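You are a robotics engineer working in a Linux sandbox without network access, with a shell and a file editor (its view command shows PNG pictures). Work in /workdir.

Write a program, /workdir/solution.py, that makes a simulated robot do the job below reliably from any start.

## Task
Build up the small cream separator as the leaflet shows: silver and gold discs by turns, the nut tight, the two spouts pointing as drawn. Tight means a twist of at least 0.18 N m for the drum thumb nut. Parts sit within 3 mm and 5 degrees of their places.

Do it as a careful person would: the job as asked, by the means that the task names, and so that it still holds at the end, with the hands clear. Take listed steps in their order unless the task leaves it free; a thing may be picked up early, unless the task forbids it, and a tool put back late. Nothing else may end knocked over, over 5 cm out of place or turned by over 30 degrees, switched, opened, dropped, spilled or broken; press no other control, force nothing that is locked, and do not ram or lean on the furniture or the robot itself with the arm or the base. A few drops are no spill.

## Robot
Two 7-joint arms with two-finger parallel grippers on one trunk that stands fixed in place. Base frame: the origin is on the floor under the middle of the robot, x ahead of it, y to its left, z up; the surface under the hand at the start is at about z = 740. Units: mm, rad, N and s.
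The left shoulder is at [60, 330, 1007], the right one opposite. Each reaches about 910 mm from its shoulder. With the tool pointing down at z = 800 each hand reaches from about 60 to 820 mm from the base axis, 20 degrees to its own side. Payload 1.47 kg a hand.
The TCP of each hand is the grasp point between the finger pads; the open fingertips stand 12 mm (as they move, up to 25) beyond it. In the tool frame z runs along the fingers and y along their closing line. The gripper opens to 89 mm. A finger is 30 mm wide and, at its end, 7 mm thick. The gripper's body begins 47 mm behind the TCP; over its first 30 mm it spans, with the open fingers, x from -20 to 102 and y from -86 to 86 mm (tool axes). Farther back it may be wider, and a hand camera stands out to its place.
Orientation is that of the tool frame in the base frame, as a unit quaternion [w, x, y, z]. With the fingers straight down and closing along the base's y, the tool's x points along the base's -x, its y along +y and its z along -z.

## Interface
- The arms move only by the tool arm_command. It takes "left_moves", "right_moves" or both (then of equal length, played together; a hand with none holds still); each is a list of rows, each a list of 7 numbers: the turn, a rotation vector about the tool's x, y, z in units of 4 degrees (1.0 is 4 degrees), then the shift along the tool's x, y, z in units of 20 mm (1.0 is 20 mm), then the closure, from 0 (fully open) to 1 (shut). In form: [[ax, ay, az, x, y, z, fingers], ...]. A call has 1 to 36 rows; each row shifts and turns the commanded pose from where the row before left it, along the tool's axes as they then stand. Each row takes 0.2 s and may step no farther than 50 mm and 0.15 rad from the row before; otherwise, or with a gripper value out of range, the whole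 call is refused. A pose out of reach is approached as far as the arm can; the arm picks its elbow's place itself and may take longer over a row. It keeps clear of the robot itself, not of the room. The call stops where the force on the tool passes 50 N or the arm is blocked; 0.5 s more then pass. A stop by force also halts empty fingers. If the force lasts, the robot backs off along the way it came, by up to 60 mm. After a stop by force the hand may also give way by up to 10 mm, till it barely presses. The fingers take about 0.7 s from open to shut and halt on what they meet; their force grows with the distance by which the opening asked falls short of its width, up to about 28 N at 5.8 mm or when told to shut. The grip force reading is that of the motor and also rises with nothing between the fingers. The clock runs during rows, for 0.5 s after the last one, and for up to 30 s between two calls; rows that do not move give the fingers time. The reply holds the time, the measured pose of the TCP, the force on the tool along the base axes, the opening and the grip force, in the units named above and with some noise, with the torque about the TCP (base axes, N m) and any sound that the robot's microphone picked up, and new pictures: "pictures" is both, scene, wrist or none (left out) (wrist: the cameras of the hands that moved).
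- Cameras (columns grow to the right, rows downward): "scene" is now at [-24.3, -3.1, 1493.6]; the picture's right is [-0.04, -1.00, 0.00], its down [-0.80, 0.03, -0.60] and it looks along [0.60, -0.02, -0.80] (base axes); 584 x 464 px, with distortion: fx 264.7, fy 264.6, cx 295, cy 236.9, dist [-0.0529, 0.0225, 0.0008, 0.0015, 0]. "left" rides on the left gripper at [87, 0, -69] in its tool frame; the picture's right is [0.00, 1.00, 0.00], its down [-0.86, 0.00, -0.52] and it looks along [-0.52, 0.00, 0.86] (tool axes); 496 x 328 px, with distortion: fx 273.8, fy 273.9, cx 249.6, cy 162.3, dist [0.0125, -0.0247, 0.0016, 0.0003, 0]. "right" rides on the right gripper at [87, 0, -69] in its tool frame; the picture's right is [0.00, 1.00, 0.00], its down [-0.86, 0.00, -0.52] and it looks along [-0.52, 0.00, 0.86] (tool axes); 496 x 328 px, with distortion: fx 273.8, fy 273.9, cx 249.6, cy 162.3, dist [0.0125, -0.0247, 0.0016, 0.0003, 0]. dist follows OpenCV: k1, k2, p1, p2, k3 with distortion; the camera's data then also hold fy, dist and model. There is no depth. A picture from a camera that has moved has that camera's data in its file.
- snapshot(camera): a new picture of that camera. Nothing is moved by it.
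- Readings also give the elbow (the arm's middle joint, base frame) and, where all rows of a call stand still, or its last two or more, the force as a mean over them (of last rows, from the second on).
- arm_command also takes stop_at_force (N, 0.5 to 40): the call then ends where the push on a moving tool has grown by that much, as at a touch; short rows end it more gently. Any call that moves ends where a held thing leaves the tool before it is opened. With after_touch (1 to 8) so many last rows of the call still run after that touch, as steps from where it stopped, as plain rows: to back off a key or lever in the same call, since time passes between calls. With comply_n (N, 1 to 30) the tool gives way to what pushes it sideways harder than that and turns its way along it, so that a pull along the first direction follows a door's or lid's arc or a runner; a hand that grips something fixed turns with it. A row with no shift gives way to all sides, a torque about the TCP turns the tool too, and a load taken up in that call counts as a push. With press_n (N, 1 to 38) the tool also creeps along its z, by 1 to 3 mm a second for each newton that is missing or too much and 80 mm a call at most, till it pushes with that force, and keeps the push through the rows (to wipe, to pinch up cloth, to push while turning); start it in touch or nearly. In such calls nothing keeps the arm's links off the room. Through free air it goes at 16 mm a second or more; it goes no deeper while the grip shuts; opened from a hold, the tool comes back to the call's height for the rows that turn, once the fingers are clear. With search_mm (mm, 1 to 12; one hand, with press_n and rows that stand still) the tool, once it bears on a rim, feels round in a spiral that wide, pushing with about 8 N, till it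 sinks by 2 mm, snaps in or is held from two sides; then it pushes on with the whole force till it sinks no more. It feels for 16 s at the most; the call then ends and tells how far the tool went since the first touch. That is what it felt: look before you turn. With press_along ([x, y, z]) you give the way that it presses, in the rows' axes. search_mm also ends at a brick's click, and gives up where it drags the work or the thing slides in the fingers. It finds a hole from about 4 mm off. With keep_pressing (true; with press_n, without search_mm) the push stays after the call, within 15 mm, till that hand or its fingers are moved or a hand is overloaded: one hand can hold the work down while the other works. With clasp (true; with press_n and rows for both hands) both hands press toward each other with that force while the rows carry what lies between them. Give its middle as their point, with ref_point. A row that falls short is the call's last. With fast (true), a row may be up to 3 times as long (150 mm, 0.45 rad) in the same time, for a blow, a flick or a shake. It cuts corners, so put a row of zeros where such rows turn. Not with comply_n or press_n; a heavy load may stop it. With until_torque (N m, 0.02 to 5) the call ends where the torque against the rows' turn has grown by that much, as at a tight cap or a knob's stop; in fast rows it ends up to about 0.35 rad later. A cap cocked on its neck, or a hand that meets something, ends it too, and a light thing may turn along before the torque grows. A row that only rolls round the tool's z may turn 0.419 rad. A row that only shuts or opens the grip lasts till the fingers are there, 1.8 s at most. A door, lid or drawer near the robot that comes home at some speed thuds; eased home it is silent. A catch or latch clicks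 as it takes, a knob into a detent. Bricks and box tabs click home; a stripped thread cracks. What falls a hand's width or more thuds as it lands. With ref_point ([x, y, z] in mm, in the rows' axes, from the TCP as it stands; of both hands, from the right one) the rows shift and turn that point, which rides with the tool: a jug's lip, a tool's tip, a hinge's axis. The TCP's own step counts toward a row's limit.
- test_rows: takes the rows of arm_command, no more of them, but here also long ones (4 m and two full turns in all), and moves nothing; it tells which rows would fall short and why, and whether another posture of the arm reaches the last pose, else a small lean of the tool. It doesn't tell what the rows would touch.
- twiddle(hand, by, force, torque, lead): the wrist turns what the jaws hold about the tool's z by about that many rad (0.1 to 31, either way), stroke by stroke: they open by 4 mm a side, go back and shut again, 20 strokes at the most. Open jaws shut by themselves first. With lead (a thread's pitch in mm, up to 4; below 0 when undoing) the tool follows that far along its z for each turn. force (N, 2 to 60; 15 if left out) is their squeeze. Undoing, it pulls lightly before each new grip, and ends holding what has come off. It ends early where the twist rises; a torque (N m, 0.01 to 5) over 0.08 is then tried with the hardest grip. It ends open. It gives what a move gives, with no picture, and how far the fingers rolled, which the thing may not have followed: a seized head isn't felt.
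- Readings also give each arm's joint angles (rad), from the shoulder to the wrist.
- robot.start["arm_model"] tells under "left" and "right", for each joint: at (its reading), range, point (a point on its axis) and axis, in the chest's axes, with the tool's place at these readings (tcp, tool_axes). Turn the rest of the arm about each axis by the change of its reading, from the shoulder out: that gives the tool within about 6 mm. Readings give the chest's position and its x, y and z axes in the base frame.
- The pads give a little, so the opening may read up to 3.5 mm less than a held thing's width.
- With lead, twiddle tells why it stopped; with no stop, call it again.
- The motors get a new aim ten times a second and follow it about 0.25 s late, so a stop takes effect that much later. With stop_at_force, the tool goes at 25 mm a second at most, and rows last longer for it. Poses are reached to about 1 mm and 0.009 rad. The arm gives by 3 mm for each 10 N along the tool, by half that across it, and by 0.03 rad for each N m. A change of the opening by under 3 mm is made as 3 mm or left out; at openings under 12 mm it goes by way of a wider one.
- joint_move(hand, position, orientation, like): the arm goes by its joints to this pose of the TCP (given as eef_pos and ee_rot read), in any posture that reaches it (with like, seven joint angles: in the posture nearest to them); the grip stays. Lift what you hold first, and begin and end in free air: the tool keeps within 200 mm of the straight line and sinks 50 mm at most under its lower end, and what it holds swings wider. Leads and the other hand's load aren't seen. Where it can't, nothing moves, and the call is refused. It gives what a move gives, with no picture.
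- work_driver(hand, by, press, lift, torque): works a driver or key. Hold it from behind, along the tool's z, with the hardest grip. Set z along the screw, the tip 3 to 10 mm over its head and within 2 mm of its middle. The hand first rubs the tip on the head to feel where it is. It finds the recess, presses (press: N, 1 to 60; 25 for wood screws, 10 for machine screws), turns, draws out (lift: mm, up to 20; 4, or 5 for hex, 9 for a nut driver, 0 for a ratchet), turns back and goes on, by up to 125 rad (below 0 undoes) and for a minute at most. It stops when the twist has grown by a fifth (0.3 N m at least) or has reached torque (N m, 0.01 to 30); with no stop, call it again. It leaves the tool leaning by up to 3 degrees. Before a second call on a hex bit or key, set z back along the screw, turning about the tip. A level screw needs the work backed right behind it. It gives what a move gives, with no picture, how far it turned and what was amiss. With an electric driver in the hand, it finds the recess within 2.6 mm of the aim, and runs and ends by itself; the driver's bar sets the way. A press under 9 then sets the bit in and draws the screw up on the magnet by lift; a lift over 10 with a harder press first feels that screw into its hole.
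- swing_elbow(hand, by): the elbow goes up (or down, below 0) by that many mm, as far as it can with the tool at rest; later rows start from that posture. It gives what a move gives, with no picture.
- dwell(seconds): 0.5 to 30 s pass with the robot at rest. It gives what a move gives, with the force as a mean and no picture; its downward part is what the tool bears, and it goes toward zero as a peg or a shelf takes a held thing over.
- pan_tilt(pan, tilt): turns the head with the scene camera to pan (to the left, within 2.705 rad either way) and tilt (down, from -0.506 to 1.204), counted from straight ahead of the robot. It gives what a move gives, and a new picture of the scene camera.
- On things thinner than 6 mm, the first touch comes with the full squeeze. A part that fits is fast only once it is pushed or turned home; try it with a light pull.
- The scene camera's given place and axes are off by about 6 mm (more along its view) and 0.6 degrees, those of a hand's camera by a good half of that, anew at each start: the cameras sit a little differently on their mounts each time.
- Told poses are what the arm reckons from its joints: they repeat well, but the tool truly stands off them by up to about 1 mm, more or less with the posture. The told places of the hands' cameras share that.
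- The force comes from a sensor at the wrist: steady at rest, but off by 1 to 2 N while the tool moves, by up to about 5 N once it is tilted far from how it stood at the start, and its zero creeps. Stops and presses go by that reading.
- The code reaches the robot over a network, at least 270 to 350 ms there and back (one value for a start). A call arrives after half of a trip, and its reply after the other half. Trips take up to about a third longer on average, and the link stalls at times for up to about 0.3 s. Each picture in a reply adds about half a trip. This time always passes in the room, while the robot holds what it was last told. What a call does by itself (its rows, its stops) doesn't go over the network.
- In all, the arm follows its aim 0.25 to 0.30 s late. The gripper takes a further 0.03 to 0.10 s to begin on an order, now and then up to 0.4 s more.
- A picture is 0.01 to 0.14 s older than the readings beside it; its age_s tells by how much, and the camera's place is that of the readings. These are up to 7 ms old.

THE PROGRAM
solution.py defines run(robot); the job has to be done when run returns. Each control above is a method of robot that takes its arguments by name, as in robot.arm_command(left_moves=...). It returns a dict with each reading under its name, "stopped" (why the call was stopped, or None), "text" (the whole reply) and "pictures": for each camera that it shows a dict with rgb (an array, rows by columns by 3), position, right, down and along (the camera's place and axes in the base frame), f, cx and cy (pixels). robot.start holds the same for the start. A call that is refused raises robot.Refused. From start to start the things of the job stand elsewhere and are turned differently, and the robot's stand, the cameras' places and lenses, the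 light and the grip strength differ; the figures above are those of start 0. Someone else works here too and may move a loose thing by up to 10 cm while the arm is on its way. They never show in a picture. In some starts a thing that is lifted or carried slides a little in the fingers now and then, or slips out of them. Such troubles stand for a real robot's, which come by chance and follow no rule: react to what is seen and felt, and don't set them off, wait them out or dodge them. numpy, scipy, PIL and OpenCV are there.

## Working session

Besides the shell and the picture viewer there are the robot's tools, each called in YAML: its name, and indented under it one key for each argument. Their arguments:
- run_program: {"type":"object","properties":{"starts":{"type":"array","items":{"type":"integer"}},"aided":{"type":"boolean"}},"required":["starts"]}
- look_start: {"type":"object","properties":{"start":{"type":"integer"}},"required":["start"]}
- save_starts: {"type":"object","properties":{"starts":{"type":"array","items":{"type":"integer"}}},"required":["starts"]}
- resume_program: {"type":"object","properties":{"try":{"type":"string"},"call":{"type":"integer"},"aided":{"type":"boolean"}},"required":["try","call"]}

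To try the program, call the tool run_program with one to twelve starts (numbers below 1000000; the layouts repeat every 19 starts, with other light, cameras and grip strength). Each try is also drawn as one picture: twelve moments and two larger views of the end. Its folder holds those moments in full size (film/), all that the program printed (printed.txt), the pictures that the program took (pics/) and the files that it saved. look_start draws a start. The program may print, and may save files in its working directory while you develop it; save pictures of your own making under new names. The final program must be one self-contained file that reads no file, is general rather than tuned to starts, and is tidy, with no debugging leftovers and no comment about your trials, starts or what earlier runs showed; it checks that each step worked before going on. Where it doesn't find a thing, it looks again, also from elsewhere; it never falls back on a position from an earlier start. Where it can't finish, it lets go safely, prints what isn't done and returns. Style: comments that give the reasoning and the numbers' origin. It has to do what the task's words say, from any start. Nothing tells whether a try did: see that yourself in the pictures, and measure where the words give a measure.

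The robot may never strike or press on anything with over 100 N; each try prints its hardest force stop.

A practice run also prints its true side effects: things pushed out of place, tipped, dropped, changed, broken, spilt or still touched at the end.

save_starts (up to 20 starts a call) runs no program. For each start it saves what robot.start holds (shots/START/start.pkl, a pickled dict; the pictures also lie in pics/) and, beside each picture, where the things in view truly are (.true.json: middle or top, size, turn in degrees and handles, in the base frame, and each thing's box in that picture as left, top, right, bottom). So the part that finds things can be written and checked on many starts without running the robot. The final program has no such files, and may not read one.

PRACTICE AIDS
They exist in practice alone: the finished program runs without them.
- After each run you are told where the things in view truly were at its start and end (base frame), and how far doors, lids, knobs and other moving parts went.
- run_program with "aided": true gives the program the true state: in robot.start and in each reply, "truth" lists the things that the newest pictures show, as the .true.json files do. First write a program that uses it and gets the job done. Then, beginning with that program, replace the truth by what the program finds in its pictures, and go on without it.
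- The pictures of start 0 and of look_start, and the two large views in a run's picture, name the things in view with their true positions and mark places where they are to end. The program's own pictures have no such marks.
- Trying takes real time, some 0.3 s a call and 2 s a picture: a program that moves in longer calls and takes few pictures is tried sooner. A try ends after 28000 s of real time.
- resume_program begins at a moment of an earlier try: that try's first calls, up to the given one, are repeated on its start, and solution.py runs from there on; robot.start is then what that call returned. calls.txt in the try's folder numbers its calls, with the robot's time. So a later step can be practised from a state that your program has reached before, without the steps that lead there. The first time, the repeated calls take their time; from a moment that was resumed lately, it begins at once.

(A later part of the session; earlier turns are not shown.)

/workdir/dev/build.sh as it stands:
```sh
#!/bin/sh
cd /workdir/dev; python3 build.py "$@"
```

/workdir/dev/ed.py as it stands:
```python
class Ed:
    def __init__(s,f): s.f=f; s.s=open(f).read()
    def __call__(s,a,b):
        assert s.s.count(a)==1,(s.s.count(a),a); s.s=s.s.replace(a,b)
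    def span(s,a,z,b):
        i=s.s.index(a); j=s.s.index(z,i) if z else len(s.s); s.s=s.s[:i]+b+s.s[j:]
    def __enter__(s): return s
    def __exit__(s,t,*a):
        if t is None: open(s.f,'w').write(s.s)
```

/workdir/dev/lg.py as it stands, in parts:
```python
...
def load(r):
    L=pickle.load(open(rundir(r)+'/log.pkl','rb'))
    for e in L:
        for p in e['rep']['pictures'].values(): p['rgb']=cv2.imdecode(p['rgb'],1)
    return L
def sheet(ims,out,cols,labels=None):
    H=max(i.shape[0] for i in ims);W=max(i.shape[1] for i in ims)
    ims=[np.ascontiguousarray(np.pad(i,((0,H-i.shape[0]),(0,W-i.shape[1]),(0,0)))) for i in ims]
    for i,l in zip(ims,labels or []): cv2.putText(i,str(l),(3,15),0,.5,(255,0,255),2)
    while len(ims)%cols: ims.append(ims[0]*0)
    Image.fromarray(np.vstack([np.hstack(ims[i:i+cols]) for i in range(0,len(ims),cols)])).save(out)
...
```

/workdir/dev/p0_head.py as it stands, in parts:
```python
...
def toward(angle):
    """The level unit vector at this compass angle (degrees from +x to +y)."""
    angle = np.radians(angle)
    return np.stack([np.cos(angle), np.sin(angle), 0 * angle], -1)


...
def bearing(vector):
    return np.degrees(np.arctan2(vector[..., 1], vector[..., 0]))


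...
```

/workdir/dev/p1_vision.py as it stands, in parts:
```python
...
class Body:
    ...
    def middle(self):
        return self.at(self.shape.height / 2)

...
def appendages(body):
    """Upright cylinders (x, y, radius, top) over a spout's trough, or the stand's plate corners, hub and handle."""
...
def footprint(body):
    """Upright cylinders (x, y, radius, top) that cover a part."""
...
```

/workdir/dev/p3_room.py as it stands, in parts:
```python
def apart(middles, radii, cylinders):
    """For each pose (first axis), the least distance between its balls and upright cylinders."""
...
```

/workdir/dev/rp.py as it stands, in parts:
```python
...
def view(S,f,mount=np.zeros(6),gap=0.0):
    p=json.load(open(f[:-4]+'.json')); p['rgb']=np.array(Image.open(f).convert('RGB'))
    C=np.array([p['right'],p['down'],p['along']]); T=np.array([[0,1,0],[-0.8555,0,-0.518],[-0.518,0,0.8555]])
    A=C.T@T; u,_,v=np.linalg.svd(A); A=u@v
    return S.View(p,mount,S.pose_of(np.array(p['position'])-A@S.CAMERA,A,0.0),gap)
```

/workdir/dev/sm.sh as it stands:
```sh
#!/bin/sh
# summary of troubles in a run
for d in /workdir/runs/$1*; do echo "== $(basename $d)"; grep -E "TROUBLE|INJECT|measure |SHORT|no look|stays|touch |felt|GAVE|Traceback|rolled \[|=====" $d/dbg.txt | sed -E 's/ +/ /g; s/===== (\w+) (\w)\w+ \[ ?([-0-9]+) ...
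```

```bash
cd /workdir/dev; cat > /tmp/e.py <<'E'
from ed import Ed
with Ed('p4_look.py') as r:
    r('''        # It may be a part that is known already, or a piece of a trough or of the crank.
''','''        # It may be a part that is known already, or a piece of a wide part's rim, of a trough or of the crank.
''')
    r('''            if len(appendages(other)) and apart(body.middle()[None, None], 0, appendages(other)) < -2:
''','''            pieces = footprint(other) if other.shape.wide and other in self.room.loose else appendages(other)
            if len(pieces) and apart(body.middle()[None, None], 0, pieces + [0, 0, 0, 15]) < -2:
''')
with Ed('p1_vision.py') as r:
    r('''            if (mask * cover).sum() > 0.3 * cover.sum():''','''            if (mask * cover).sum() > 0.3 * (view.clear * cover).sum():''')
E
PYTHONPATH=.:$PYTHONPATH python3 /tmp/e.py; grep -n "def measure" -A 42 p4_look.py
```

```text
173:    def measure(self, hand, view, guess, floor):
174-        """A part that lies anyhow near a guess, by this picture and two more from other sides; or None."""
175-        TAG[0] = "measure"
176-        swing = view.tool[3] - hand.outward(guess.middle())
177-        views = [self.look_at(hand, guess.middle(), 280, 0, wrap(swing + turn)) for turn in (120, -120)]
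178-        views = [view] + [other for other in views if other]
179-        # The rim of a large part that someone has moved here could pass for the missing one.
180-        for other in self.tall_parts(guess.foot):
181-            if any(self.has_gone(one, other) for one in views):
182-                dbg("  GONE", other.kind)
183-                self.lose(other)
184-                self.take_stock(views)
185-                if any(new.kind == other.kind and np.linalg.norm(new.foot - other.foot) > 8 for new in self.room.loose):
186-                    return None
187-        body = triangulate(views, guess, floor, self.neighbours(guess))
188-        dbg("  measure", body.kind, body.middle(), "tip", body.tip_angle(), "low", body.lowest() - TABLE, body.merit)
189-        if len(views) < 2 or not self.convincing(body, 0.65) or body.sunk():
190-            return None
191-        # It may be a part that is known already, or a piece of a wide part's rim, of a trough or of the crank.
192-        for other in self.room.loose + self.room.stack:
193-            if other.shape is body.shape and np.linalg.norm(body.middle() - other.middle()) < 12:
194-                return None
195-            pieces = footprint(other) if other.shape.wide and other in self.room.loose else appendages(other)
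196-            if len(pieces) and apart(body.middle()[None, None], 0, pieces + [0, 0, 0, 15]) < -2:
197-                return None
198-        if body.kind == "nut" and body.tip_angle() > 90:
199-            body = Body("nut", body.at(body.shape.height), body.axes * [1, -1, -1])
200-        # Views that are nearly alike tell the height poorly, but with nothing near it a part can only be on the table.
201-        alone = apart((body.middle() - 200 * UP)[None, None], 0, self.room.cylinders()[:-1])[0] > body.shape.radius + 10
202-        rest = TABLE if alone else min((TABLE, BOARD, PEG_SHOULDER), key=lambda level: abs(level - body.lowest()))
203-        if alone or abs(rest - body.lowest()) < 4:
204-            body = Body(body.kind, body.foot, np.eye(3) if body.tip_angle() < 5 else body.axes)
205-            body.foot[2] += rest - body.lowest()
206-        if body.kind in TROUGHS:
207-            yaws = [yaw for view in views if (yaw := trough_direction(view, body)) is not None]
208-            body.yaw = yaws[0] if yaws else None
209-        return None if body.kind in TROUGHS and body.yaw is None else body
210-
211-    def may_lie_at(self, point, tried):
212-        return (self.room.off_leaflet(point) > 0 and min(np.linalg.norm(point - place) for place in self.ground) < 300
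213-                and all(np.linalg.norm((point - place)[:2]) > 25 for place in tried))
214-
215-    def on_table(self, view, point):
```

```bash
cd /workdir/dev; cat > /tmp/e.py <<'E'
from ed import Ed
with Ed('p4_look.py') as r:
    r('''            pieces = footprint(other) if other.shape.wide and other in self.room.loose else appendages(other)
            if len(pieces) and apart(body.middle()[None, None], 0, pieces + [0, 0, 0, 15]) < -2:
''','''            rimmed = other.shape.wide and other in self.room.loose
            pieces = footprint(other) + [0, 0, 0, 15] if rimmed else appendages(other)
            if len(pieces) and apart(body.middle()[None, None], 0, pieces) < -2:
''')
E
PYTHONPATH=.:$PYTHONPATH python3 /tmp/e.py; ./sm.sh 043_start11[5-9] | grep -E "==|measure|met|sit" | awk '/==/{print;next} /measure/{ if ($NF>=0.6) print; else r++; next} {print} END{print r" weak"}' | cut -c1-90 | head -60; ./build.sh inject=0.45
```

```text
== 043_start115
[103] measure gold [582.2 39.4 748.8] tip 0.1 low 0.5 0.9
[190] measure gold [517.3 -56.8 860.5] tip 176.7 low 111.5 0.8
[207] measure gold [ 477.5 -493.9 746.8] tip 0.0 low -1.4 0.9
[235] measure gold [ 489.1 -295.0 747.1] tip 0.0 low -1.1 0.9
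[319] measure top [421.7 281.0 775.6] tip 0.4 low 22.0 0.9
[352] measure hood [372.3 -82.0 768.9] tip 0.1 low -0.8 0.9
[470] measure float [ 578.5 -384.3 750.7] tip 0.5 low -0.6 0.9
[499] measure tank [595.8 59.7 793.7] tip 0.2 low 0.5 0.9
== 043_start116
[129] measure top [662.5 5.9 753.5] tip 0.0 low 0.1 0.9
[175] measure nut [622.7 12.4 746.1] tip 0.8 low -0.5 1.0
[220] measure milk [ 451.5 -243.8 758.7] tip 0.2 low -0.3 0.9
[254] !! cream spout does not sit right 
[302] measure float [ 652.0 -317.6 752.0] tip 0.8 low 0.4 0.9
== 043_start117
[61] measure silver [527.2 -76.6 748.2] tip 0.2 low -0.1 0.9
[122] measure silver [747.8 41.8 750.1 ] tip 177.8 low 1.3 0.9
[138] measure silver [ 638.5 -483.6 748.2] tip 0.1 low -0.1 0.9
[189] measure gold [442.1 -76.4 747.7] tip 0.1 low -0.5 0.9
[215] measure gold [430.8 -65.9 747.9] tip 0.1 low -0.3 0.9
[260] measure silver [505.3 54.7 756.7] tip 19.2 low -0.2 0.9
[276] measure silver [ 633.4 -494.2 747.9] tip 0.1 low -0.4 0.9
[355] measure hood [512.3 -92.0 770. ] tip 0.0 low 0.2 1.0
[463] measure tank [867.0 126.1 793.1] tip 0.2 low -0.1 0.9
== 043_start118
[49] measure base [629.2 -50.7 778.4] tip 0.1 low -0.5 0.8
[120] measure gold [391.5 153.5 773.1] tip 30.3 low 11.8 0.8
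[134] measure gold [599.6 110.2 749.6] tip 0.2 low 1.3 0.9
[227] measure hood [ 455.5 -165.5 769.2] tip 0.0 low -0.4 1.0
[342] measure float [ 595.9 -304.7 750.9] tip 0.9 low -0.6 0.9
== 043_start119
[46] measure base [460.0 -89.4 779.5] tip 0.1 low 0.5 0.8
[93] measure gold [651.2 -40.7 748.7] tip 1.3 low -0.1 1.0
[162] measure silver [462.6 67.2 771.4] tip 24.1 low 12.4 0.9
[178] measure silver [ 609.5 -459.6 748.9] tip 0.1 low 0.6 0.9
[210] measure top [691.8 95.0 754.2] tip 0.3 low 0.6 0.9
[255] measure nut [660.8 -22.5 746.4] tip 0.9 low -0.2 1.0
[274] measure nut [661.5 -21.7 746.5] tip 0.7 low -0.1 1.0
[320] measure milk [ 409.4 -298.7 758.6] tip 0.4 low -0.7 0.9
[349] measure cream [ 698.3 -290.2 759.0] tip 0.3 low -0.2 0.9
[391] measure float [ 660.5 -327.4 752.3] tip 0.6 low 0.9 0.9
15 weak
```

run_program:
  starts: [120,121,122,123,124,125,126,127]

```text
start 120: the program ran to its end; ended at 2919 s after 568 calls; force stops 0; side effects: none; picture: runs/044_start120/film.png
truly, at the start (base frame, mm): drum base middle [415.0, -104.0, 779.0], turned 53.0 degrees; cone disc middle [478.0, 151.0, 771.0], turned -88.0 degrees; cone disc middle [387.0, 236.0, 771.0], turned -88.0 degrees; cone disc middle [393.0, 60.0, 771.0], turned -88.0 degrees; cone disc middle [481.0, 63.0, 771.0], turned -88.0 degrees; cone disc middle [390.0, 148.0, 771.0], turned -88.0 degrees; top disc middle [475.0, 239.0, 775.0], turned -88.0 degrees; drum hood middle [662.0, -196.0, 770.0], turned 165.0 degrees; milk spout middle [406.0, -332.0, 759.0], turned 116.0 degrees; cream spout middle [624.0, -361.0, 759.0], turned 143.0 degrees; float chamber middle [535.0, -673.0, 762.0], turned 8.0 degrees; float middle [629.0, -553.0, 752.0], turned -118.0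 degrees; milk tank middle [751.0, 137.0, 794.0], turned -84.0 degrees; drum thumb nut middle [542.0, -35.0, 746.0], turned 168.0 degrees; peg board middle [434.0, 149.0, 760.0], turned -88.0 degrees; separator stand crank middle [652.0, -150.0, 781.0], turned to 0.0 degrees (shut 0.0, open 360.0)
truly, at the end (base frame, mm): drum base middle [550.0, -150.0, 874.0], turned 90.0 degrees; cone disc middle [549.0, -150.0, 873.0], turned -144.0 degrees; cone disc middle [549.0, -150.0, 868.0], turned -165.0 degrees; cone disc middle [550.0, -150.0, 854.0], turned 87.0 degrees; cone disc middle [550.0, -150.0, 858.0], turned -53.0 degrees; cone disc middle [550.0, -151.0, 863.0], turned -62.0 degrees; top disc middle [550.0, -150.0, 883.0], turned -123.0 degrees; drum hood middle [736.0, -334.0, 770.0], turned 4.0 degrees; milk spout middle [406.0, -332.0, 759.0], turned 116.0 degrees; cream spout middle [624.0, -361.0, 759.0], turned 143.0 degrees; float chamber middle [535.0, -673.0, 762.0], turned 8.0 degrees; float middle [629.0, -553.0, 752.0], turned -118.0 degrees; milk tank middle [751.0, 137.0, 794.0], turned -84.0 degrees; drum thumb nut middle [542.0, -35.0, 746.0], turned 168.0 degrees
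truly, parts that move: separator stand crank turns from 0 (shut) to 360 (open) degrees: 0 at the start, 0 to 0 on the way, -0 at the end
gave up hood
calls 568 cpu 732.5

start 121: the program ran to its end; ended at 812 s after 206 calls; force stops 0; side effects: none; picture: runs/044_start121/film.png
truly, at the start (base frame, mm): drum base middle [455.0, 27.0, 779.0], turned -25.0 degrees; cone disc middle [596.0, 250.0, 771.0], turned -98.0 degrees; cone disc middle [521.0, 350.0, 771.0], turned -98.0 degrees; cone disc middle [497.0, 175.0, 771.0], turned -98.0 degrees; cone disc middle [584.0, 163.0, 771.0], turned -98.0 degrees; cone disc middle [509.0, 262.0, 771.0], turned -98.0 degrees; top disc middle [608.0, 338.0, 775.0], turned -98.0 degrees; drum hood middle [474.0, -125.0, 770.0], turned -48.0 degrees; milk spout middle [511.0, -291.0, 759.0], turned -104.0 degrees; cream spout middle [714.0, -236.0, 759.0], turned -94.0 degrees; float chamber middle [459.0, -501.0, 762.0], turned 144.0 degrees; float middle [619.0, -446.0, 752.0], turned -145.0 degrees; milk tank middle [778.0, -13.0, 794.0], turned 27.0 degrees; drum thumb nut middle [576.0, 1.0, 746.0], turned 107.0 degrees; peg board middle [553.0, 256.0, 760.0], turned -98.0 degrees; separator stand crank middle [702.0, -100.0, 781.0], turned to 0.0 degrees (shut 0.0, open 360.0)
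truly, at the end (base frame, mm): drum base middle [594.0, -98.0, 880.0], turned 39.0 degrees; cone disc middle [596.0, 250.0, 771.0], turned -98.0 degrees; cone disc middle [521.0, 350.0, 771.0], turned -98.0 degrees; cone disc middle [497.0, 175.0, 771.0], turned -98.0 degrees; cone disc middle [584.0, 163.0, 771.0], turned -98.0 degrees; cone disc middle [509.0, 262.0, 771.0], turned -98.0 degrees; top disc middle [608.0, 338.0, 775.0], turned -98.0 degrees; drum hood middle [474.0, -125.0, 770.0], turned -48.0 degrees; milk spout middle [511.0, -291.0, 759.0], turned -104.0 degrees; cream spout middle [714.0, -236.0, 759.0], turned -94.0 degrees; float chamber middle [459.0, -501.0, 762.0], turned 144.0 degrees; float middle [619.0, -446.0, 752.0], turned -145.0 degrees; milk tank middle [778.0, -13.0, 794.0], turned 27.0 degrees; drum thumb nut middle [576.0, 1.0, 746.0], turned 107.0 degrees
truly, parts that move: separator stand crank turns from 0 (shut) to 360 (open) degrees: 0 at the start, 0 to 0 on the way, 0 at the end
gave up base
calls 206 cpu 120.3

start 122: the program ran to its end; ended at 3522 s after 664 calls; force stops 0; side effects: sep disc is still touched; picture: runs/044_start122/film.png
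truly, at the start (base frame, mm): drum base middle [734.0, -29.0, 779.0], turned 73.0 degrees; cone disc middle [505.0, 100.0, 771.0], turned -92.0 degrees; cone disc middle [420.0, 191.0, 771.0], turned -92.0 degrees; cone disc middle [414.0, 15.0, 771.0], turned -92.0 degrees; cone disc middle [502.0, 12.0, 771.0], turned -92.0 degrees; cone disc middle [417.0, 103.0, 771.0], turned -92.0 degrees; top disc middle [508.0, 188.0, 775.0], turned -92.0 degrees; drum hood middle [486.0, -93.0, 770.0], turned 38.0 degrees; milk spout middle [517.0, -273.0, 759.0], turned -67.0 degrees; cream spout middle [709.0, -299.0, 759.0], turned -114.0 degrees; float chamber middle [532.0, -549.0, 762.0], turned -162.0 degrees; float middle [723.0, -524.0, 752.0], turned 165.0 degrees; milk tank middle [715.0, 322.0, 794.0], turned -180.0 degrees; drum thumb nut middle [607.0, 30.0, 746.0], turned 74.0 degrees; peg board middle [461.0, 101.0, 760.0], turned -92.0 degrees
truly, at the end (base frame, mm): cone disc middle [697.0, 70.0, 748.0], turned 4.0 degrees; cone disc middle [13.0, -175.0, 56.0], turned -39.0 degrees; milk spout middle [577.0, -78.0, 863.0], turned 135.0 degrees; cream spout middle [577.0, -124.0, 893.0], turned -135.0 degrees; float chamber middle [600.0, -100.0, 926.0], turned -121.0 degrees; milk tank middle [600.0, -99.0, 995.0], turned 165.0 degrees
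truly, parts that move: separator stand crank turns from 0 (shut) to 360 (open) degrees: 0 at the start, 0 to 0 on the way, -0 at the end
gave up gold
calls 664 cpu 802.0

start 123: the program ran to its end; ended at 1833 s after 268 calls; force stops 0; side effects: sep drum on the floor; picture: runs/044_start123/film.png
truly, at the start (base frame, mm): drum base middle [485.0, 8.0, 779.0], turned -147.0 degrees; cone disc middle [572.0, 209.0, 771.0], turned -85.0 degrees; cone disc middle [477.0, 289.0, 771.0], turned -85.0 degrees; cone disc middle [492.0, 114.0, 771.0], turned -85.0 degrees; cone disc middle [580.0, 121.0, 771.0], turned -85.0 degrees; cone disc middle [485.0, 201.0, 771.0], turned -85.0 degrees; top disc middle [565.0, 296.0, 775.0], turned -85.0 degrees; drum hood middle [512.0, -120.0, 770.0], turned 153.0 degrees; milk spout middle [531.0, -309.0, 759.0], turned 165.0 degrees; cream spout middle [753.0, -320.0, 759.0], turned 131.0 degrees; float chamber middle [611.0, -558.0, 762.0], turned 67.0 degrees; float middle [758.0, -508.0, 752.0], turned -11.0 degrees; milk tank middle [730.0, 226.0, 794.0], turned 89.0 degrees; drum thumb nut middle [565.0, -9.0, 746.0], turned 171.0 degrees; peg board middle [529.0, 205.0, 760.0], turned -85.0 degrees
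truly, at the end (base frame, mm): drum base middle [286.0, -30.0, 39.0], turned 98.0 degrees; cone disc middle [572.0, 209.0, 771.0], turned -85.0 degrees; cone disc middle [477.0, 289.0, 771.0], turned -85.0 degrees; cone disc middle [492.0, 114.0, 771.0], turned -85.0 degrees; cone disc middle [580.0, 121.0, 771.0], turned -85.0 degrees; cone disc middle [485.0, 201.0, 771.0], turned -85.0 degrees; top disc middle [565.0, 296.0, 775.0], turned -85.0 degrees; drum hood middle [506.0, -144.0, 770.0], turned 168.0 degrees; milk spout middle [531.0, -309.0, 759.0], turned 165.0 degrees; cream spout middle [753.0, -320.0, 759.0], turned 131.0 degrees; float chamber middle [611.0, -558.0, 762.0], turned 67.0 degrees; float middle [758.0, -508.0, 752.0], turned -11.0 degrees; milk tank middle [730.0, 226.0, 794.0], turned 89.0 degrees; drum thumb nut middle [565.0, -9.0, 746.0], turned 171.0 degrees
truly, parts that move: separator stand crank turns from 0 (shut) to 360 (open) degrees: 0 at the start, 0 to 0 on the way, 0 at the end
gave up base
calls 268 cpu 694.3

start 124: the program ran to its end; ended at 3006 s after 620 calls; force stops 0; side effects: sep hood on the floor; picture: runs/044_start124/film.png
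truly, at the start (base frame, mm): drum base middle [380.0, -14.0, 779.0], turned -18.0 degrees; cone disc middle [473.0, 194.0, 771.0], turned -93.0 degrees; cone disc middle [390.0, 287.0, 771.0], turned -93.0 degrees; cone disc middle [380.0, 111.0, 771.0], turned -93.0 degrees; cone disc middle [468.0, 106.0, 771.0], turned -93.0 degrees; cone disc middle [385.0, 199.0, 771.0], turned -93.0 degrees; top disc middle [478.0, 282.0, 775.0], turned -93.0 degrees; drum hood middle [379.0, -141.0, 770.0], turned -19.0 degrees; milk spout middle [389.0, -303.0, 759.0], turned 77.0 degrees; cream spout middle [557.0, -358.0, 759.0], turned 96.0 degrees; float chamber middle [541.0, -562.0, 762.0], turned -152.0 degrees; float middle [706.0, -70.0, 752.0], turned 78.0 degrees; milk tank middle [736.0, 130.0, 794.0], turned 76.0 degrees; drum thumb nut middle [568.0, -168.0, 746.0], turned -50.0 degrees; peg board middle [429.0, 196.0, 760.0], turned -93.0 degrees; separator stand crank middle [602.0, -100.0, 781.0], turned to 0.0 degrees (shut 0.0, open 360.0)
truly, at the end (base frame, mm): drum base middle [500.0, -100.0, 874.0], turned 1.0 degrees; cone disc middle [500.0, -100.0, 863.0], turned -89.0 degrees; cone disc middle [499.0, -100.0, 858.0], turned -87.0 degrees; cone disc middle [500.0, -100.0, 873.0], turned -139.0 degrees; cone disc middle [500.0, -100.0, 868.0], turned -79.0 degrees; cone disc middle [501.0, -100.0, 854.0], turned -90.0 degrees; top disc middle [499.0, -100.0, 883.0], turned -131.0 degrees; drum hood middle [508.0, -561.0, 30.0], turned -146.0 degrees; milk spout middle [389.0, -303.0, 759.0], turned 77.0 degrees; cream spout middle [557.0, -358.0, 759.0], turned 96.0 degrees; float chamber middle [541.0, -562.0, 762.0], turned -152.0 degrees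; float middle [706.0, -70.0, 752.0], turned 78.0 degrees; milk tank middle [736.0, 130.0, 794.0], turned 76.0 degrees; drum thumb nut middle [568.0, -168.0, 746.0], turned -50.0 degrees
truly, parts that move: separator stand crank turns from 0 (shut) to 360 (open) degrees: 0 at the start, 0 to 0 on the way, 0 at the end
gave up hood
calls 620 cpu 692.4

start 125: the program ran to its end; ended at 2040 s after 559 calls; force stops 0; side effects: none; picture: runs/044_start125/film.png
truly, at the start (base frame, mm): drum base middle [354.0, -27.0, 779.0], turned -128.0 degrees; cone disc middle [363.0, 280.0, 771.0], turned -80.0 degrees; cone disc middle [261.0, 351.0, 771.0], turned -80.0 degrees; cone disc middle [292.0, 178.0, 771.0], turned -80.0 degrees; cone disc middle [379.0, 193.0, 771.0], turned -80.0 degrees; cone disc middle [277.0, 264.0, 771.0], turned -80.0 degrees; top disc middle [347.0, 366.0, 775.0], turned -80.0 degrees; drum hood middle [518.0, 136.0, 770.0], turned 128.0 degrees; milk spout middle [278.0, -221.0, 759.0], turned -104.0 degrees; cream spout middle [476.0, -241.0, 759.0], turned 13.0 degrees; float chamber middle [342.0, -487.0, 762.0], turned -9.0 degrees; float middle [567.0, -444.0, 752.0], turned 133.0 degrees; milk tank middle [694.0, 203.0, 794.0], turned -98.0 degrees; drum thumb nut middle [388.0, 57.0, 746.0], turned -107.0 degrees; separator stand crank middle [552.0, -50.0, 781.0], turned to 0.0 degrees (shut 0.0, open 360.0)
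truly, at the end (base frame, mm): milk spout middle [427.0, -28.0, 863.0], turned 137.0 degrees; cream spout middle [427.0, -74.0, 893.0], turned -135.0 degrees; float chamber middle [450.0, -50.0, 926.0], turned 26.0 degrees; milk tank middle [451.0, -50.0, 995.0], turned -68.0 degrees; separator stand crank middle [552.0, -50.0, 781.0], turned to 0.0 degrees (shut 0.0, open 360.0)
truly, parts that move: separator stand crank turns from 0 (shut) to 360 (open) degrees: 0 at the start, 0 to 0 on the way, 0 at the end
calls 559 cpu 259.7

start 126: the program ran to its end; ended at 638 s after 134 calls; force stops 0; side effects: none; picture: runs/044_start126/film.png
truly, at the start (base frame, mm): drum base middle [621.0, 2.0, 779.0], turned 51.0 degrees; cone disc middle [452.0, 216.0, 771.0], turned -89.0 degrees; cone disc middle [362.0, 302.0, 771.0], turned -89.0 degrees; cone disc middle [365.0, 126.0, 771.0], turned -89.0 degrees; cone disc middle [453.0, 128.0, 771.0], turned -89.0 degrees; cone disc middle [364.0, 214.0, 771.0], turned -89.0 degrees; top disc middle [450.0, 304.0, 775.0], turned -89.0 degrees; drum hood middle [433.0, -62.0, 770.0], turned 151.0 degrees; milk spout middle [405.0, -304.0, 759.0], turned 162.0 degrees; cream spout middle [580.0, -308.0, 759.0], turned -90.0 degrees; float chamber middle [499.0, -514.0, 762.0], turned 107.0 degrees; float middle [711.0, -324.0, 752.0], turned 47.0 degrees; milk tank middle [654.0, 276.0, 794.0], turned 84.0 degrees; drum thumb nut middle [586.0, 127.0, 746.0], turned -172.0 degrees; peg board middle [408.0, 215.0, 760.0], turned -89.0 degrees; separator stand crank middle [652.0, -100.0, 781.0], turned to 0.0 degrees (shut 0.0, open 360.0)
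truly, at the end (base frame, mm): drum base middle [636.0, 47.0, 760.0], turned 55.0 degrees; cone disc middle [452.0, 216.0, 771.0], turned -89.0 degrees; cone disc middle [362.0, 302.0, 771.0], turned -89.0 degrees; cone disc middle [365.0, 126.0, 771.0], turned -89.0 degrees; cone disc middle [453.0, 128.0, 771.0], turned -89.0 degrees; cone disc middle [364.0, 214.0, 771.0], turned -89.0 degrees; top disc middle [450.0, 304.0, 775.0], turned -89.0 degrees; drum hood middle [433.0, -62.0, 770.0], turned 151.0 degrees; milk spout middle [405.0, -304.0, 759.0], turned 162.0 degrees; cream spout middle [580.0, -308.0, 759.0], turned -90.0 degrees; float chamber middle [499.0, -514.0, 762.0], turned 107.0 degrees; float middle [711.0, -324.0, 752.0], turned 47.0 degrees; milk tank middle [654.0, 276.0, 794.0], turned 84.0 degrees; drum thumb nut middle [586.0, 127.0, 746.0], turned -172.0 degrees
truly, parts that move: separator stand crank turns from 0 (shut) to 360 (open) degrees: 0 at the start, 0 to 0 on the way, 0 at the end
gave up base
calls 134 cpu 116.6

start 127: the program ran to its end; ended at 1467 s after 378 calls; force stops 0; side effects: none; picture: runs/044_start127/film.png
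truly, at the start (base frame, mm): drum base middle [413.0, -23.0, 779.0], turned 8.0 degrees; cone disc middle [408.0, 198.0, 771.0], turned -85.0 degrees; cone disc middle [312.0, 277.0, 771.0], turned -85.0 degrees; cone disc middle [329.0, 102.0, 771.0], turned -85.0 degrees; cone disc middle [417.0, 110.0, 771.0], turned -85.0 degrees; cone disc middle [321.0, 189.0, 771.0], turned -85.0 degrees; top disc middle [400.0, 285.0, 775.0], turned -85.0 degrees; drum hood middle [315.0, -121.0, 770.0], turned 82.0 degrees; milk spout middle [368.0, -289.0, 759.0], turned 116.0 degrees; cream spout middle [574.0, -265.0, 759.0], turned -9.0 degrees; float chamber middle [368.0, -519.0, 762.0], turned 112.0 degrees; float middle [579.0, -467.0, 752.0], turned 90.0 degrees; milk tank middle [758.0, 141.0, 794.0], turned 114.0 degrees; drum thumb nut middle [389.0, -106.0, 746.0], turned -157.0 degrees; peg board middle [365.0, 193.0, 760.0], turned -85.0 degrees; separator stand crank middle [602.0, -100.0, 781.0], turned to 0.0 degrees (shut 0.0, open 360.0)
truly, at the end (base frame, mm): milk spout middle [476.0, -77.0, 863.0], turned 138.0 degrees; cream spout middle [478.0, -123.0, 893.0], turned -135.0 degrees; float chamber middle [500.0, -100.0, 926.0], turned 163.0 degrees; milk tank middle [500.0, -100.0, 995.0], turned 84.0 degrees; separator stand crank middle [602.0, -100.0, 781.0], turned to 0.0 degrees (shut 0.0, open 360.0)
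truly, parts that move: separator stand crank turns from 0 (shut) to 360 (open) degrees: 0 at the start, 0 to 0 on the way, 0 at the end
calls 378 cpu 135.8
```

```bash
cd /workdir/dev; for s in 120 121 126; do ./sm.sh 044_start$s | awk '/measure/{ if ($NF<0.5) {r++; next}} {print} END{print r" weak"}' | cut -c1-110 | tail -n 24; done; grep -c GONE ../runs/044*/dbg.txt | tr '\n' ' '
```

```text
[220] measure silver [ 512.3 -459.5 747.6] tip 0.2 low -0.7 0.9
[220] =silver:r(512,-459)
[226] touch -4.5 -3.0 [-2.1 0.8 5.2]
[227] stays down 15.0
[229] =silver:r(512,-459)
[235] touch -4.5 -3.0 [-1.8 0.8 4.7]
[236] stays down 21.0
[238] =silver:r(513,-459)
[244] touch -4.4 -2.9 [-1.5 0.7 4.8]
[255] =top:r(475,238)
[261] INJECT top 13
[262] !! right hand stopped short (injected slip) 
[274] measure top [601.8 -49.5 752.5] tip 0.1 low -0.9 0.9
[274] =top:r(601,-49)
[288] =hood:r(660,-195)
[294] INJECT hood 8
[295] !! right hand stopped short (injected slip) 
[345] !! drum hood was not found 
[396] !! drum hood was not found 
[452] !! drum hood was not found 
[502] !! drum hood was not found 
[563] !! drum hood was not found 
[568] GAVE UP hood
38 weak
== 044_start121
[30] =base:r(452,27)
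[37] INJECT base 12
[38] !! right hand stopped short (injected slip) 
[53] measure base [ 312.2 -132.9 759. ] tip 114.1 low -2.0 0.5
[57] measure base [578.9 -76.9 877.9] tip 18.3 low 90.4 0.8
[59] =base:r(587,-91)
[77] felt 3.3 [2.5 2.9 0.5] 13.7
[82] !! drum base does not sit right 
[87] =base:r(600,-100)
[105] felt 2.8 [ 2.2 0.2 -0.4] 13.7
[110] !! drum base does not sit right 
[115] =base:r(600,-100)
[133] felt 3.9 [ 2.5 -0.4 -0.1] 13.7
[140] felt 1.1 [ 1.7 -0.1 0.1] 13.7
[145] !! drum base does not sit right 
[150] =base:r(602,-99)
[168] felt 3.4 [ 2.5 -1.3 -0.4] 13.7
[173] !! drum base does not sit right 
[178] =base:r(600,-100)
[196] felt 2.1 [ 2.3 1.6 -0.1] 13.7
[201] !! drum base does not sit right 
[206] GAVE UP base
1 weak
== 044_start126
[27] =base:r(620,0)
[35] INJECT base 12
[36] !! right hand stopped short (injected slip) 
[48] measure base [636.3 46.6 758.9 ] tip 112.2 low -1.0 0.8
[48] TROUBLE no hand can take the drum base 
[80] !! drum base was not found 
[88] measure base [636.5 46.4 760.7] tip 112.1 low 0.8 0.7
[88] TROUBLE no hand can take the drum base 
[120] !! drum base was not found 
[128] measure base [636.5 46.3 760.8] tip 112.1 low 0.9 0.7
[128] TROUBLE no hand can take the drum base 
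[134] GAVE UP base
 weak
../runs/044_start120/dbg.txt:0 ../runs/044_start121/dbg.txt:0 ../runs/044_start122/dbg.txt:0 ../runs/044_start123/dbg.txt:1 ../runs/044_start124/dbg.txt:0 ../runs/044_start125/dbg.txt:0 ../runs/044_start126/dbg.txt:0 ../runs/044_start127/dbg.txt:0 
```

```bash
cd /workdir/dev; sed -n '/^\[295\]/,/^\[312\]/p' ../runs/044_start120/dbg.txt | cut -c1-230 | head -24; python3 - <<'E'
from lg import *
L=load('44:120'); ims=[];lab=[]
for e in L:
    if e['n']>295 and e['tag'] in('search','measure'):
        for c,p in e['rep']['pictures'].items():
            d=np.array([736,-334,770.])-p['position']; z=d@p['along']; u=d@p['right']/z*273+248; v=d@p['down']/z*273+164
            if 30<u<466 and 30<v<298 and len(ims)<8: ims.append(cv2.resize(p['rgb'],None,fx=.7,fy=.7,interpolation=cv2.INTER_AREA)); lab.append(f"{e['n']} {e['tag']}")
sheet(ims,'/workdir/tmp/a.png',4,lab)
E
```

```text
[295]   TEXT arm_command ['heard: thud']
[295] TROUBLE the right hand stopped short (injected slip) 
[301] check hood [-0.    0.   -8.32] tip 0.24 0.44 0.23
[302] check hood [-0.   -0.   -6.32] tip 0.33 0.44 0.2
[303] check hood [ 0.   -0.   -6.15] tip 0.17 0.48 0.24
[303] search ['hood'] [ 628.4 -234.8  740. ] 0
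[304]   strays hood []
[304] search ['hood'] [ 549.47 -150.6   740.  ] 0
[305]   strays hood [([752.0, -352.0, 770.0], 0.51), ([552.0, -151.0, 757.0], 0.0)]
[305] search ['hood'] [ 628.4 -234.8  740. ] 80
[306]   strays hood [([743.0, -333.0, 770.0], 0.46)]
[306] search ['hood'] [ 549.47 -150.6   740.  ] 80
[307]   strays hood [([289.0, -292.0, 757.0], 0.58), ([550.0, -150.0, 757.0], 0.0), ([304.0, -135.0, 757.0], 0.2)]
[307] search ['hood'] [ 628.4 -234.8  740. ] -80
[308]   strays hood [([292.0, -208.0, 757.0], 0.81)]
[310]   measure hood [ 294.41 -212.    773.98] tip 131.21 low 2.39 0.25
[310] search ['hood'] [ 549.47 -150.6   740.  ] -80
[311]   strays hood [([283.0, -296.0, 757.0], 0.64), ([552.0, -153.0, 757.0], 0.0), ([303.0, -132.0, 757.0], 0.26)]
[313]   measure hood [ 293.69 -289.59  775.91] tip 169.16 low 3.68 0.24
[313] search ['hood'] [380. 300. 740.] 60
[315]   strays hood []
[315] search ['hood'] [700. 300. 740.] 60
[317]   strays hood []
[317] search ['hood'] [380.  30. 740.] 60
```

View /workdir/tmp/a.png

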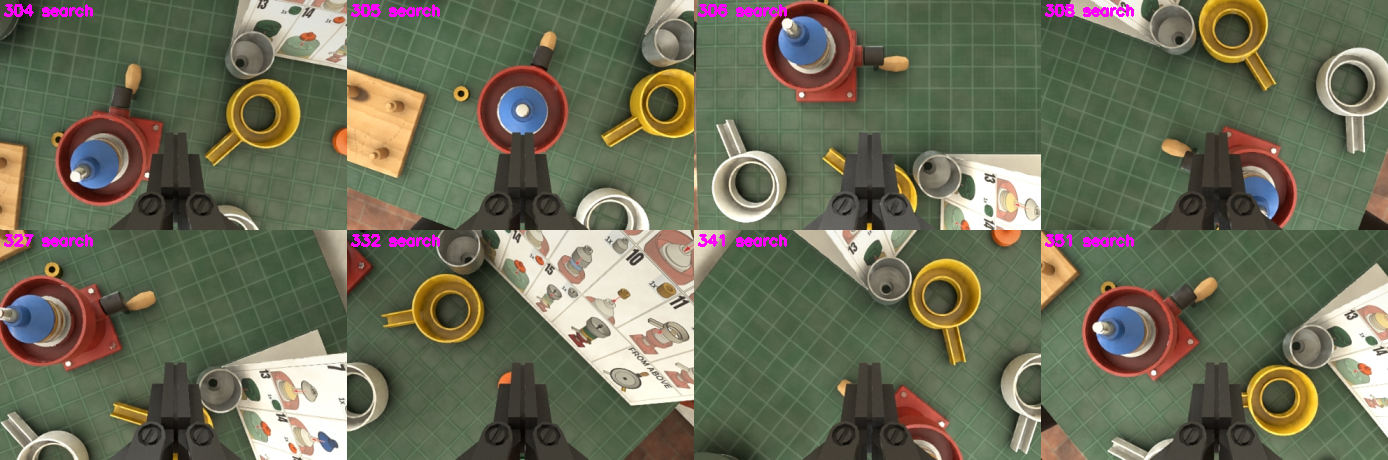

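```bash
cd /workdir/dev; sed -n '/^\[57\]/,/^\[112\]/p' ../runs/044_start121/dbg.txt | cut -c1-170 | grep -v "TEXT\|search\|strays" | head -48; python3 lg.py 44:121 56-87 0.5 6
```

```text
[57]   measure base [578.98 -76.96 877.94] tip 18.33 low 90.46 0.85
[58] marks base [-0.8  -0.06 -0.14] 0.78 0.95
[58] marks 39.0 0.07
[59] marks base [ 0.96 -0.28 -0.48] 0.94 1.0
[59] marks 52.0 0.26
[59] ===== base right [587.61 -91.38 913.32  94.85  46.     0.  ] [ 602.94 -104.15  907.3   132.35   46.      0.  ] 19.7
[60] look base [ 0.25 -0.4   0.14] 0.87 0.95
[63] down 0.87 0.77
[64] gap 13.7 19.0 [0.1 0.  0.2]
[64] shut [-0.69 -0.33 -0.  ] 0.79 -0.11
[65] held [ 0.05 -0.09  0.55] tip 0.42 0.88 0.56 0.79 13.7
[66] held [-0.13  0.22  0.09] tip 0.41 0.91 0.8 0.79 13.7
[67] held [-0.36  0.16 -0.01] tip 0.03 0.83 0.78 0.79 13.7
[70] placed 7.28 [-0.2  0.3  0.5] 13.7 [0. 0. 0.]
[72] held [-0.33  0.03  0.1 ] tip 0.13 0.83 0.79 0.79 13.7
[75] placed 7.28 [-0.1  0.3  0.9] 13.7 [0. 0. 0.]
[77] felt 3.38 [2.5 2.9 0.5] 13.7
[80] check base [-0.    0.    7.38] tip 0.68 0.77 0.98
[81] check base [-0.01 -0.    6.54] tip 1.56 0.64 0.95
[82] check base [-0.   -0.    7.34] tip 1.23 0.66 0.96
[82] TROUBLE the drum base does not sit right 
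[87] ===== base right [ 600.26 -100.21  910.86   -6.94    0.      0.  ] [ 599.34 -100.21  904.21   -6.94    0.      0.  ] -45.76
[88] look base [-0.24  0.09 -0.03] 0.73 0.99
[91] down 0.46 0.92
[92] gap 13.9 21.2 [ 0.3 -0.4  0.2]
[92] shut [ 0.08  0.13 -0.  ] 0.52 -0.26
[93] held [ 0.96 -0.14 -0.  ] tip 1.79 0.89 0.59 0.52 13.9
[94] held [ 0.79 -0.36  0.07] tip 1.84 0.88 0.49 0.52 13.9
[95] held [ 1.03 -0.04 -0.3 ] tip 1.68 0.87 0.6 0.52 13.9
[98] placed 7.29 [ 0.4  0.5 -0.3] 13.7 [0. 0. 0.]
[100] held [-0.16 -0.05 -0.15] tip 1.1 0.95 0.59 0.52 13.7
[103] placed 7.39 [ 0.7 -0.2 -0.1] 13.7 [0. 0. 0.]
[105] felt 2.89 [ 2.2  0.2 -0.4] 13.7
[108] check base [-0.    0.    6.74] tip 1.3 0.5 0.96
[109] check base [-0.   -0.    6.05] tip 1.38 0.54 0.94
[110] check base [-0.   -0.    7.89] tip 1.72 0.61 0.96
[110] TROUBLE the drum base does not sit right 
[115] ===== base right [ 600.33 -100.07  911.4    53.07    0.      0.  ] [ 599.34 -100.21  904.21   53.07    0.      0.  ] -44.31
[116] look base [-0.1   0.43 -0.07] 0.64 0.96
[119] down 0.64 0.93
[120] gap 13.7 19.9 [ 0.8  0.1 -0.1]
[120] shut [ 0.12 -0.12  0.  ] 0.81 -0.41
[121] held [ 0.46 -0.37  0.41] tip 0.76 0.9 0.45 0.81 13.7
[122] held [ 0.44 -0.06  0.33] tip 0.6 0.9 0.58 0.81 13.7
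[123] held [ 0.78 -0.1   0.07] tip 0.62 0.92 0.52 0.81 13.7
[126] placed 7.97 [0.6 0.3 0. ] 13.7 [0. 0. 0.]
[128] held [ 0.53 -0.4   0.23] tip 0.54 0.88 0.47 0.81 13.7
[131] placed 7.97 [ 1.4  0.  -0.3] 13.7 [0. 0. 0.]
```

View /workdir/tmp/a.png

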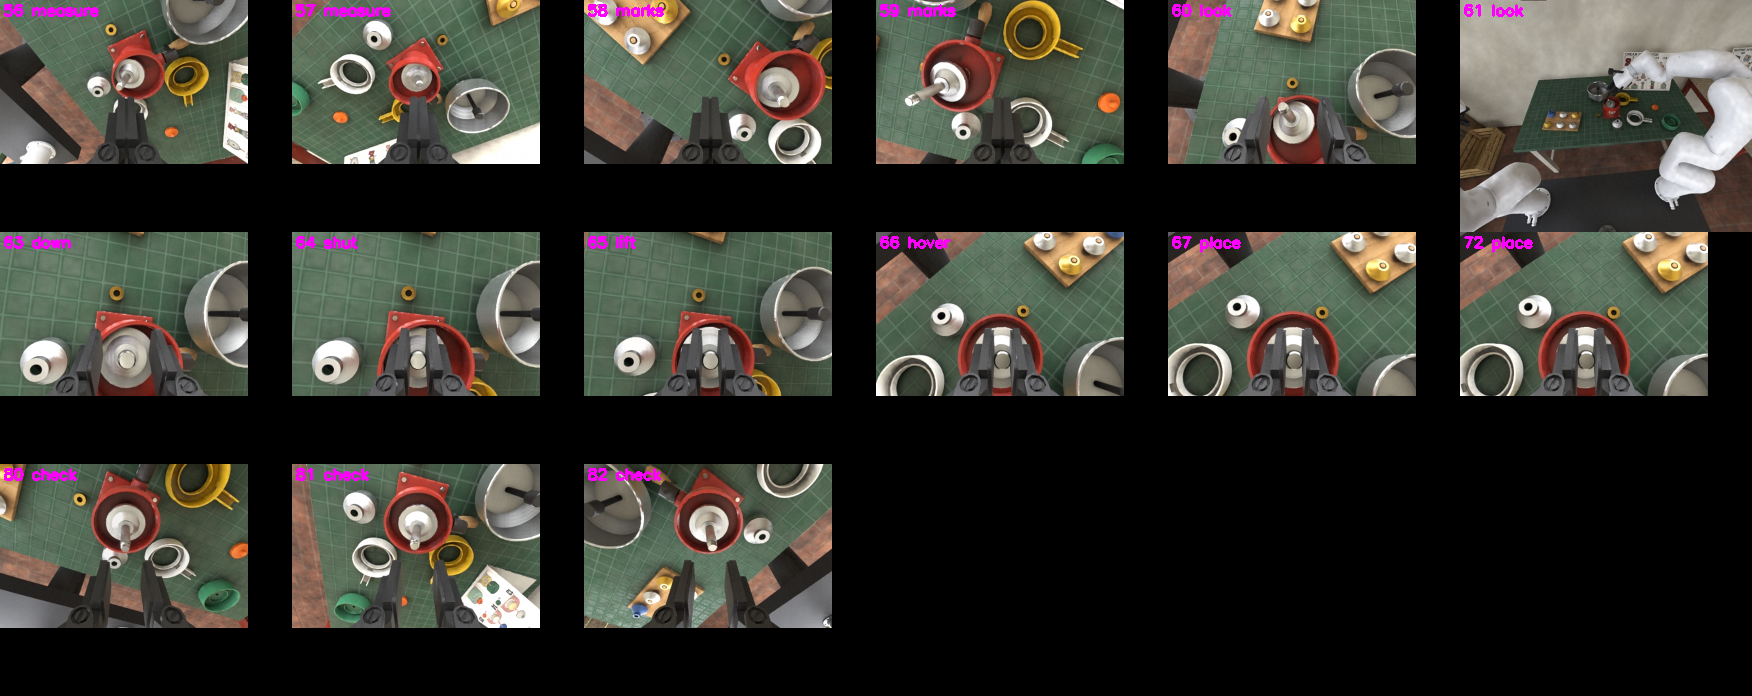

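```bash
cd /workdir/dev; cat > /tmp/e.py <<'E'
from ed import Ed
with Ed('p1_vision.py') as r:
    r('''    return float(peaks.argmax()), peaks.max()''','''    return bearing(base.axes @ toward(angles[peaks.argmax()])), peaks.max()''')
E
PYTHONPATH=.:$PYTHONPATH python3 /tmp/e.py; cat dry.py | head -40; ./sm.sh 044_start122 | awk '/measure/{ if ($NF<0.6) {r++; next}} {print} END{print r" weak"}' | cut -c1-110 | sed -n 1,46p; python3 lg.py 44:126 45-48 0.7 4
```

```text
from core import *
import sys,time
def setup(s):
    job=Job(FakeRobot(s)); room=job.room
    B=true_bodies(s); room.stack=[B[-1]]; room.loose=B[:-1]
    discs=[b for b in room.loose if b.kind=='silver']
    for b in discs[1::2]: b.kind='gold'
    for b in room.loose:
        if b.kind not in PERIODS: b.yaw=None
    room.leaflet=find_leaflet(View(job.link.robot.start['pictures']['scene']))
    room.pegs=[b.foot for b in room.loose if b.foot[2]>750]; job.ground=[b.foot for b in room.loose]
    for h in job.hands: h.aim=h.home()
    return job
def play(job,t):
    room=job.room; h=t.hand; grip=GRIPS[t.body.kind]
    r1=room.route(h,h.home(),raised(t.pick,LOOK_RISE),grip.opening)
    h.hold(t.body,t.pick); room.loose.remove(t.body)
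    t0=time.time(); r2=room.route(h,raised(t.pick,30),raised(t.place,t.lift),grip.width,h.load); h.load=None
    return f"{t.body.kind[:3]}:{h.name[0]}"+(f"{r2[0][2]-t.pick[2]:.0f}{'' if len(r2)==5 else 'S'}/{time.time()-t0:.1f}" if r2 else '')+('' if r1 else '!R1')+('' if r2 else '!R2')
if __name__=='__main__':
  for s in map(int,sys.argv[1:]):
    job=setup(s); room=job.room; out=[]; t0=time.time()
    for kind,seat in STEPS:
        t=job.plan(kind,seat)
        if np.linalg.norm(t.target.foot[:2]-room.stack[0].foot[:2])>20:
            out.append(play(job,t)+f'>{t.target.foot[:2]}'); room.loose.append(Body(kind,t.target.foot,yaw=None if t.body.yaw is None else t.body.yaw+t.place[3]-t.pick[3])); t=job.plan(kind,seat)
        out.append(play(job,t))
        room.stack.append(job.target(None,kind,seat))
    print(s,' '.join(out),f'{time.time()-t0:.0f}s',flush=True)
== 044_start122
[31] =base:r(736,-27)
[37] INJECT base 10
[38] !! right hand stopped short (injected slip) 
[50] measure base [657.8 -0.7 780.0] tip 0.1 low 1.0 0.8
[51] =base:r(657,-0)
[65] =silver:r(506,100)
[66] !! silver disc is not where it was 
[72] =silver:r(413,15)
[79] INJECT silver 2
[80] !! right hand stopped short (injected slip) 
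[89] measure silver [415.1 16.0 770.7 ] tip 0.3 low 22.2 0.9
[89] =silver:r(415,16)
[132] =gold:r(419,190)
[138] INJECT gold 13
[139] !! right hand stopped short (injected slip) 
[202] !! gold disc was not found 
[254] measure gold [397.5 40.2 785.5] tip 76.8 low 16.3 0.6
[254] =gold:l(400,40)
[260] !! gold disc is not between the fingers 
[320] !! gold disc was not found 
[379] !! gold disc was not found 
[436] !! gold disc was not found 
[441] GAVE UP gold
[441] =silver:l(507,99)
[447] INJECT silver 15
[448] !! left hand stopped short (injected slip) 
[454] =top:l(511,188)
[460] INJECT top 13
[461] !! left hand stopped short (injected slip) 
[470] measure top [647.1 45.6 753.7] tip 0.1 low 0.2 0.9
[470] =top:r(647,45)
[540] =cream:r(709,-218)
[545] INJECT cream 7
[546] !! right hand stopped short (injected slip) 
[562] measure cream [ 691.4 -221.2 758.8 ] tip 0.2 low -0.4 0.9
[562] =cream:r(709,-272)
[576] =chamber:r(545,-495)
[581] INJECT chamber 12
[582] !! right hand stopped short (injected slip) 
[594] measure chamber [ 708.1 -234.8 762.4] tip 0.3 low -0.3 0.9
[594] =chamber:r(716,-288)
[607] =float:r(722,-524)
[612] INJECT float 16
[613] !! right hand stopped short (injected slip) 
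[622] measure float [ 641.8 -250.6 752.5] tip 0.7 low 1.0 0.9
```

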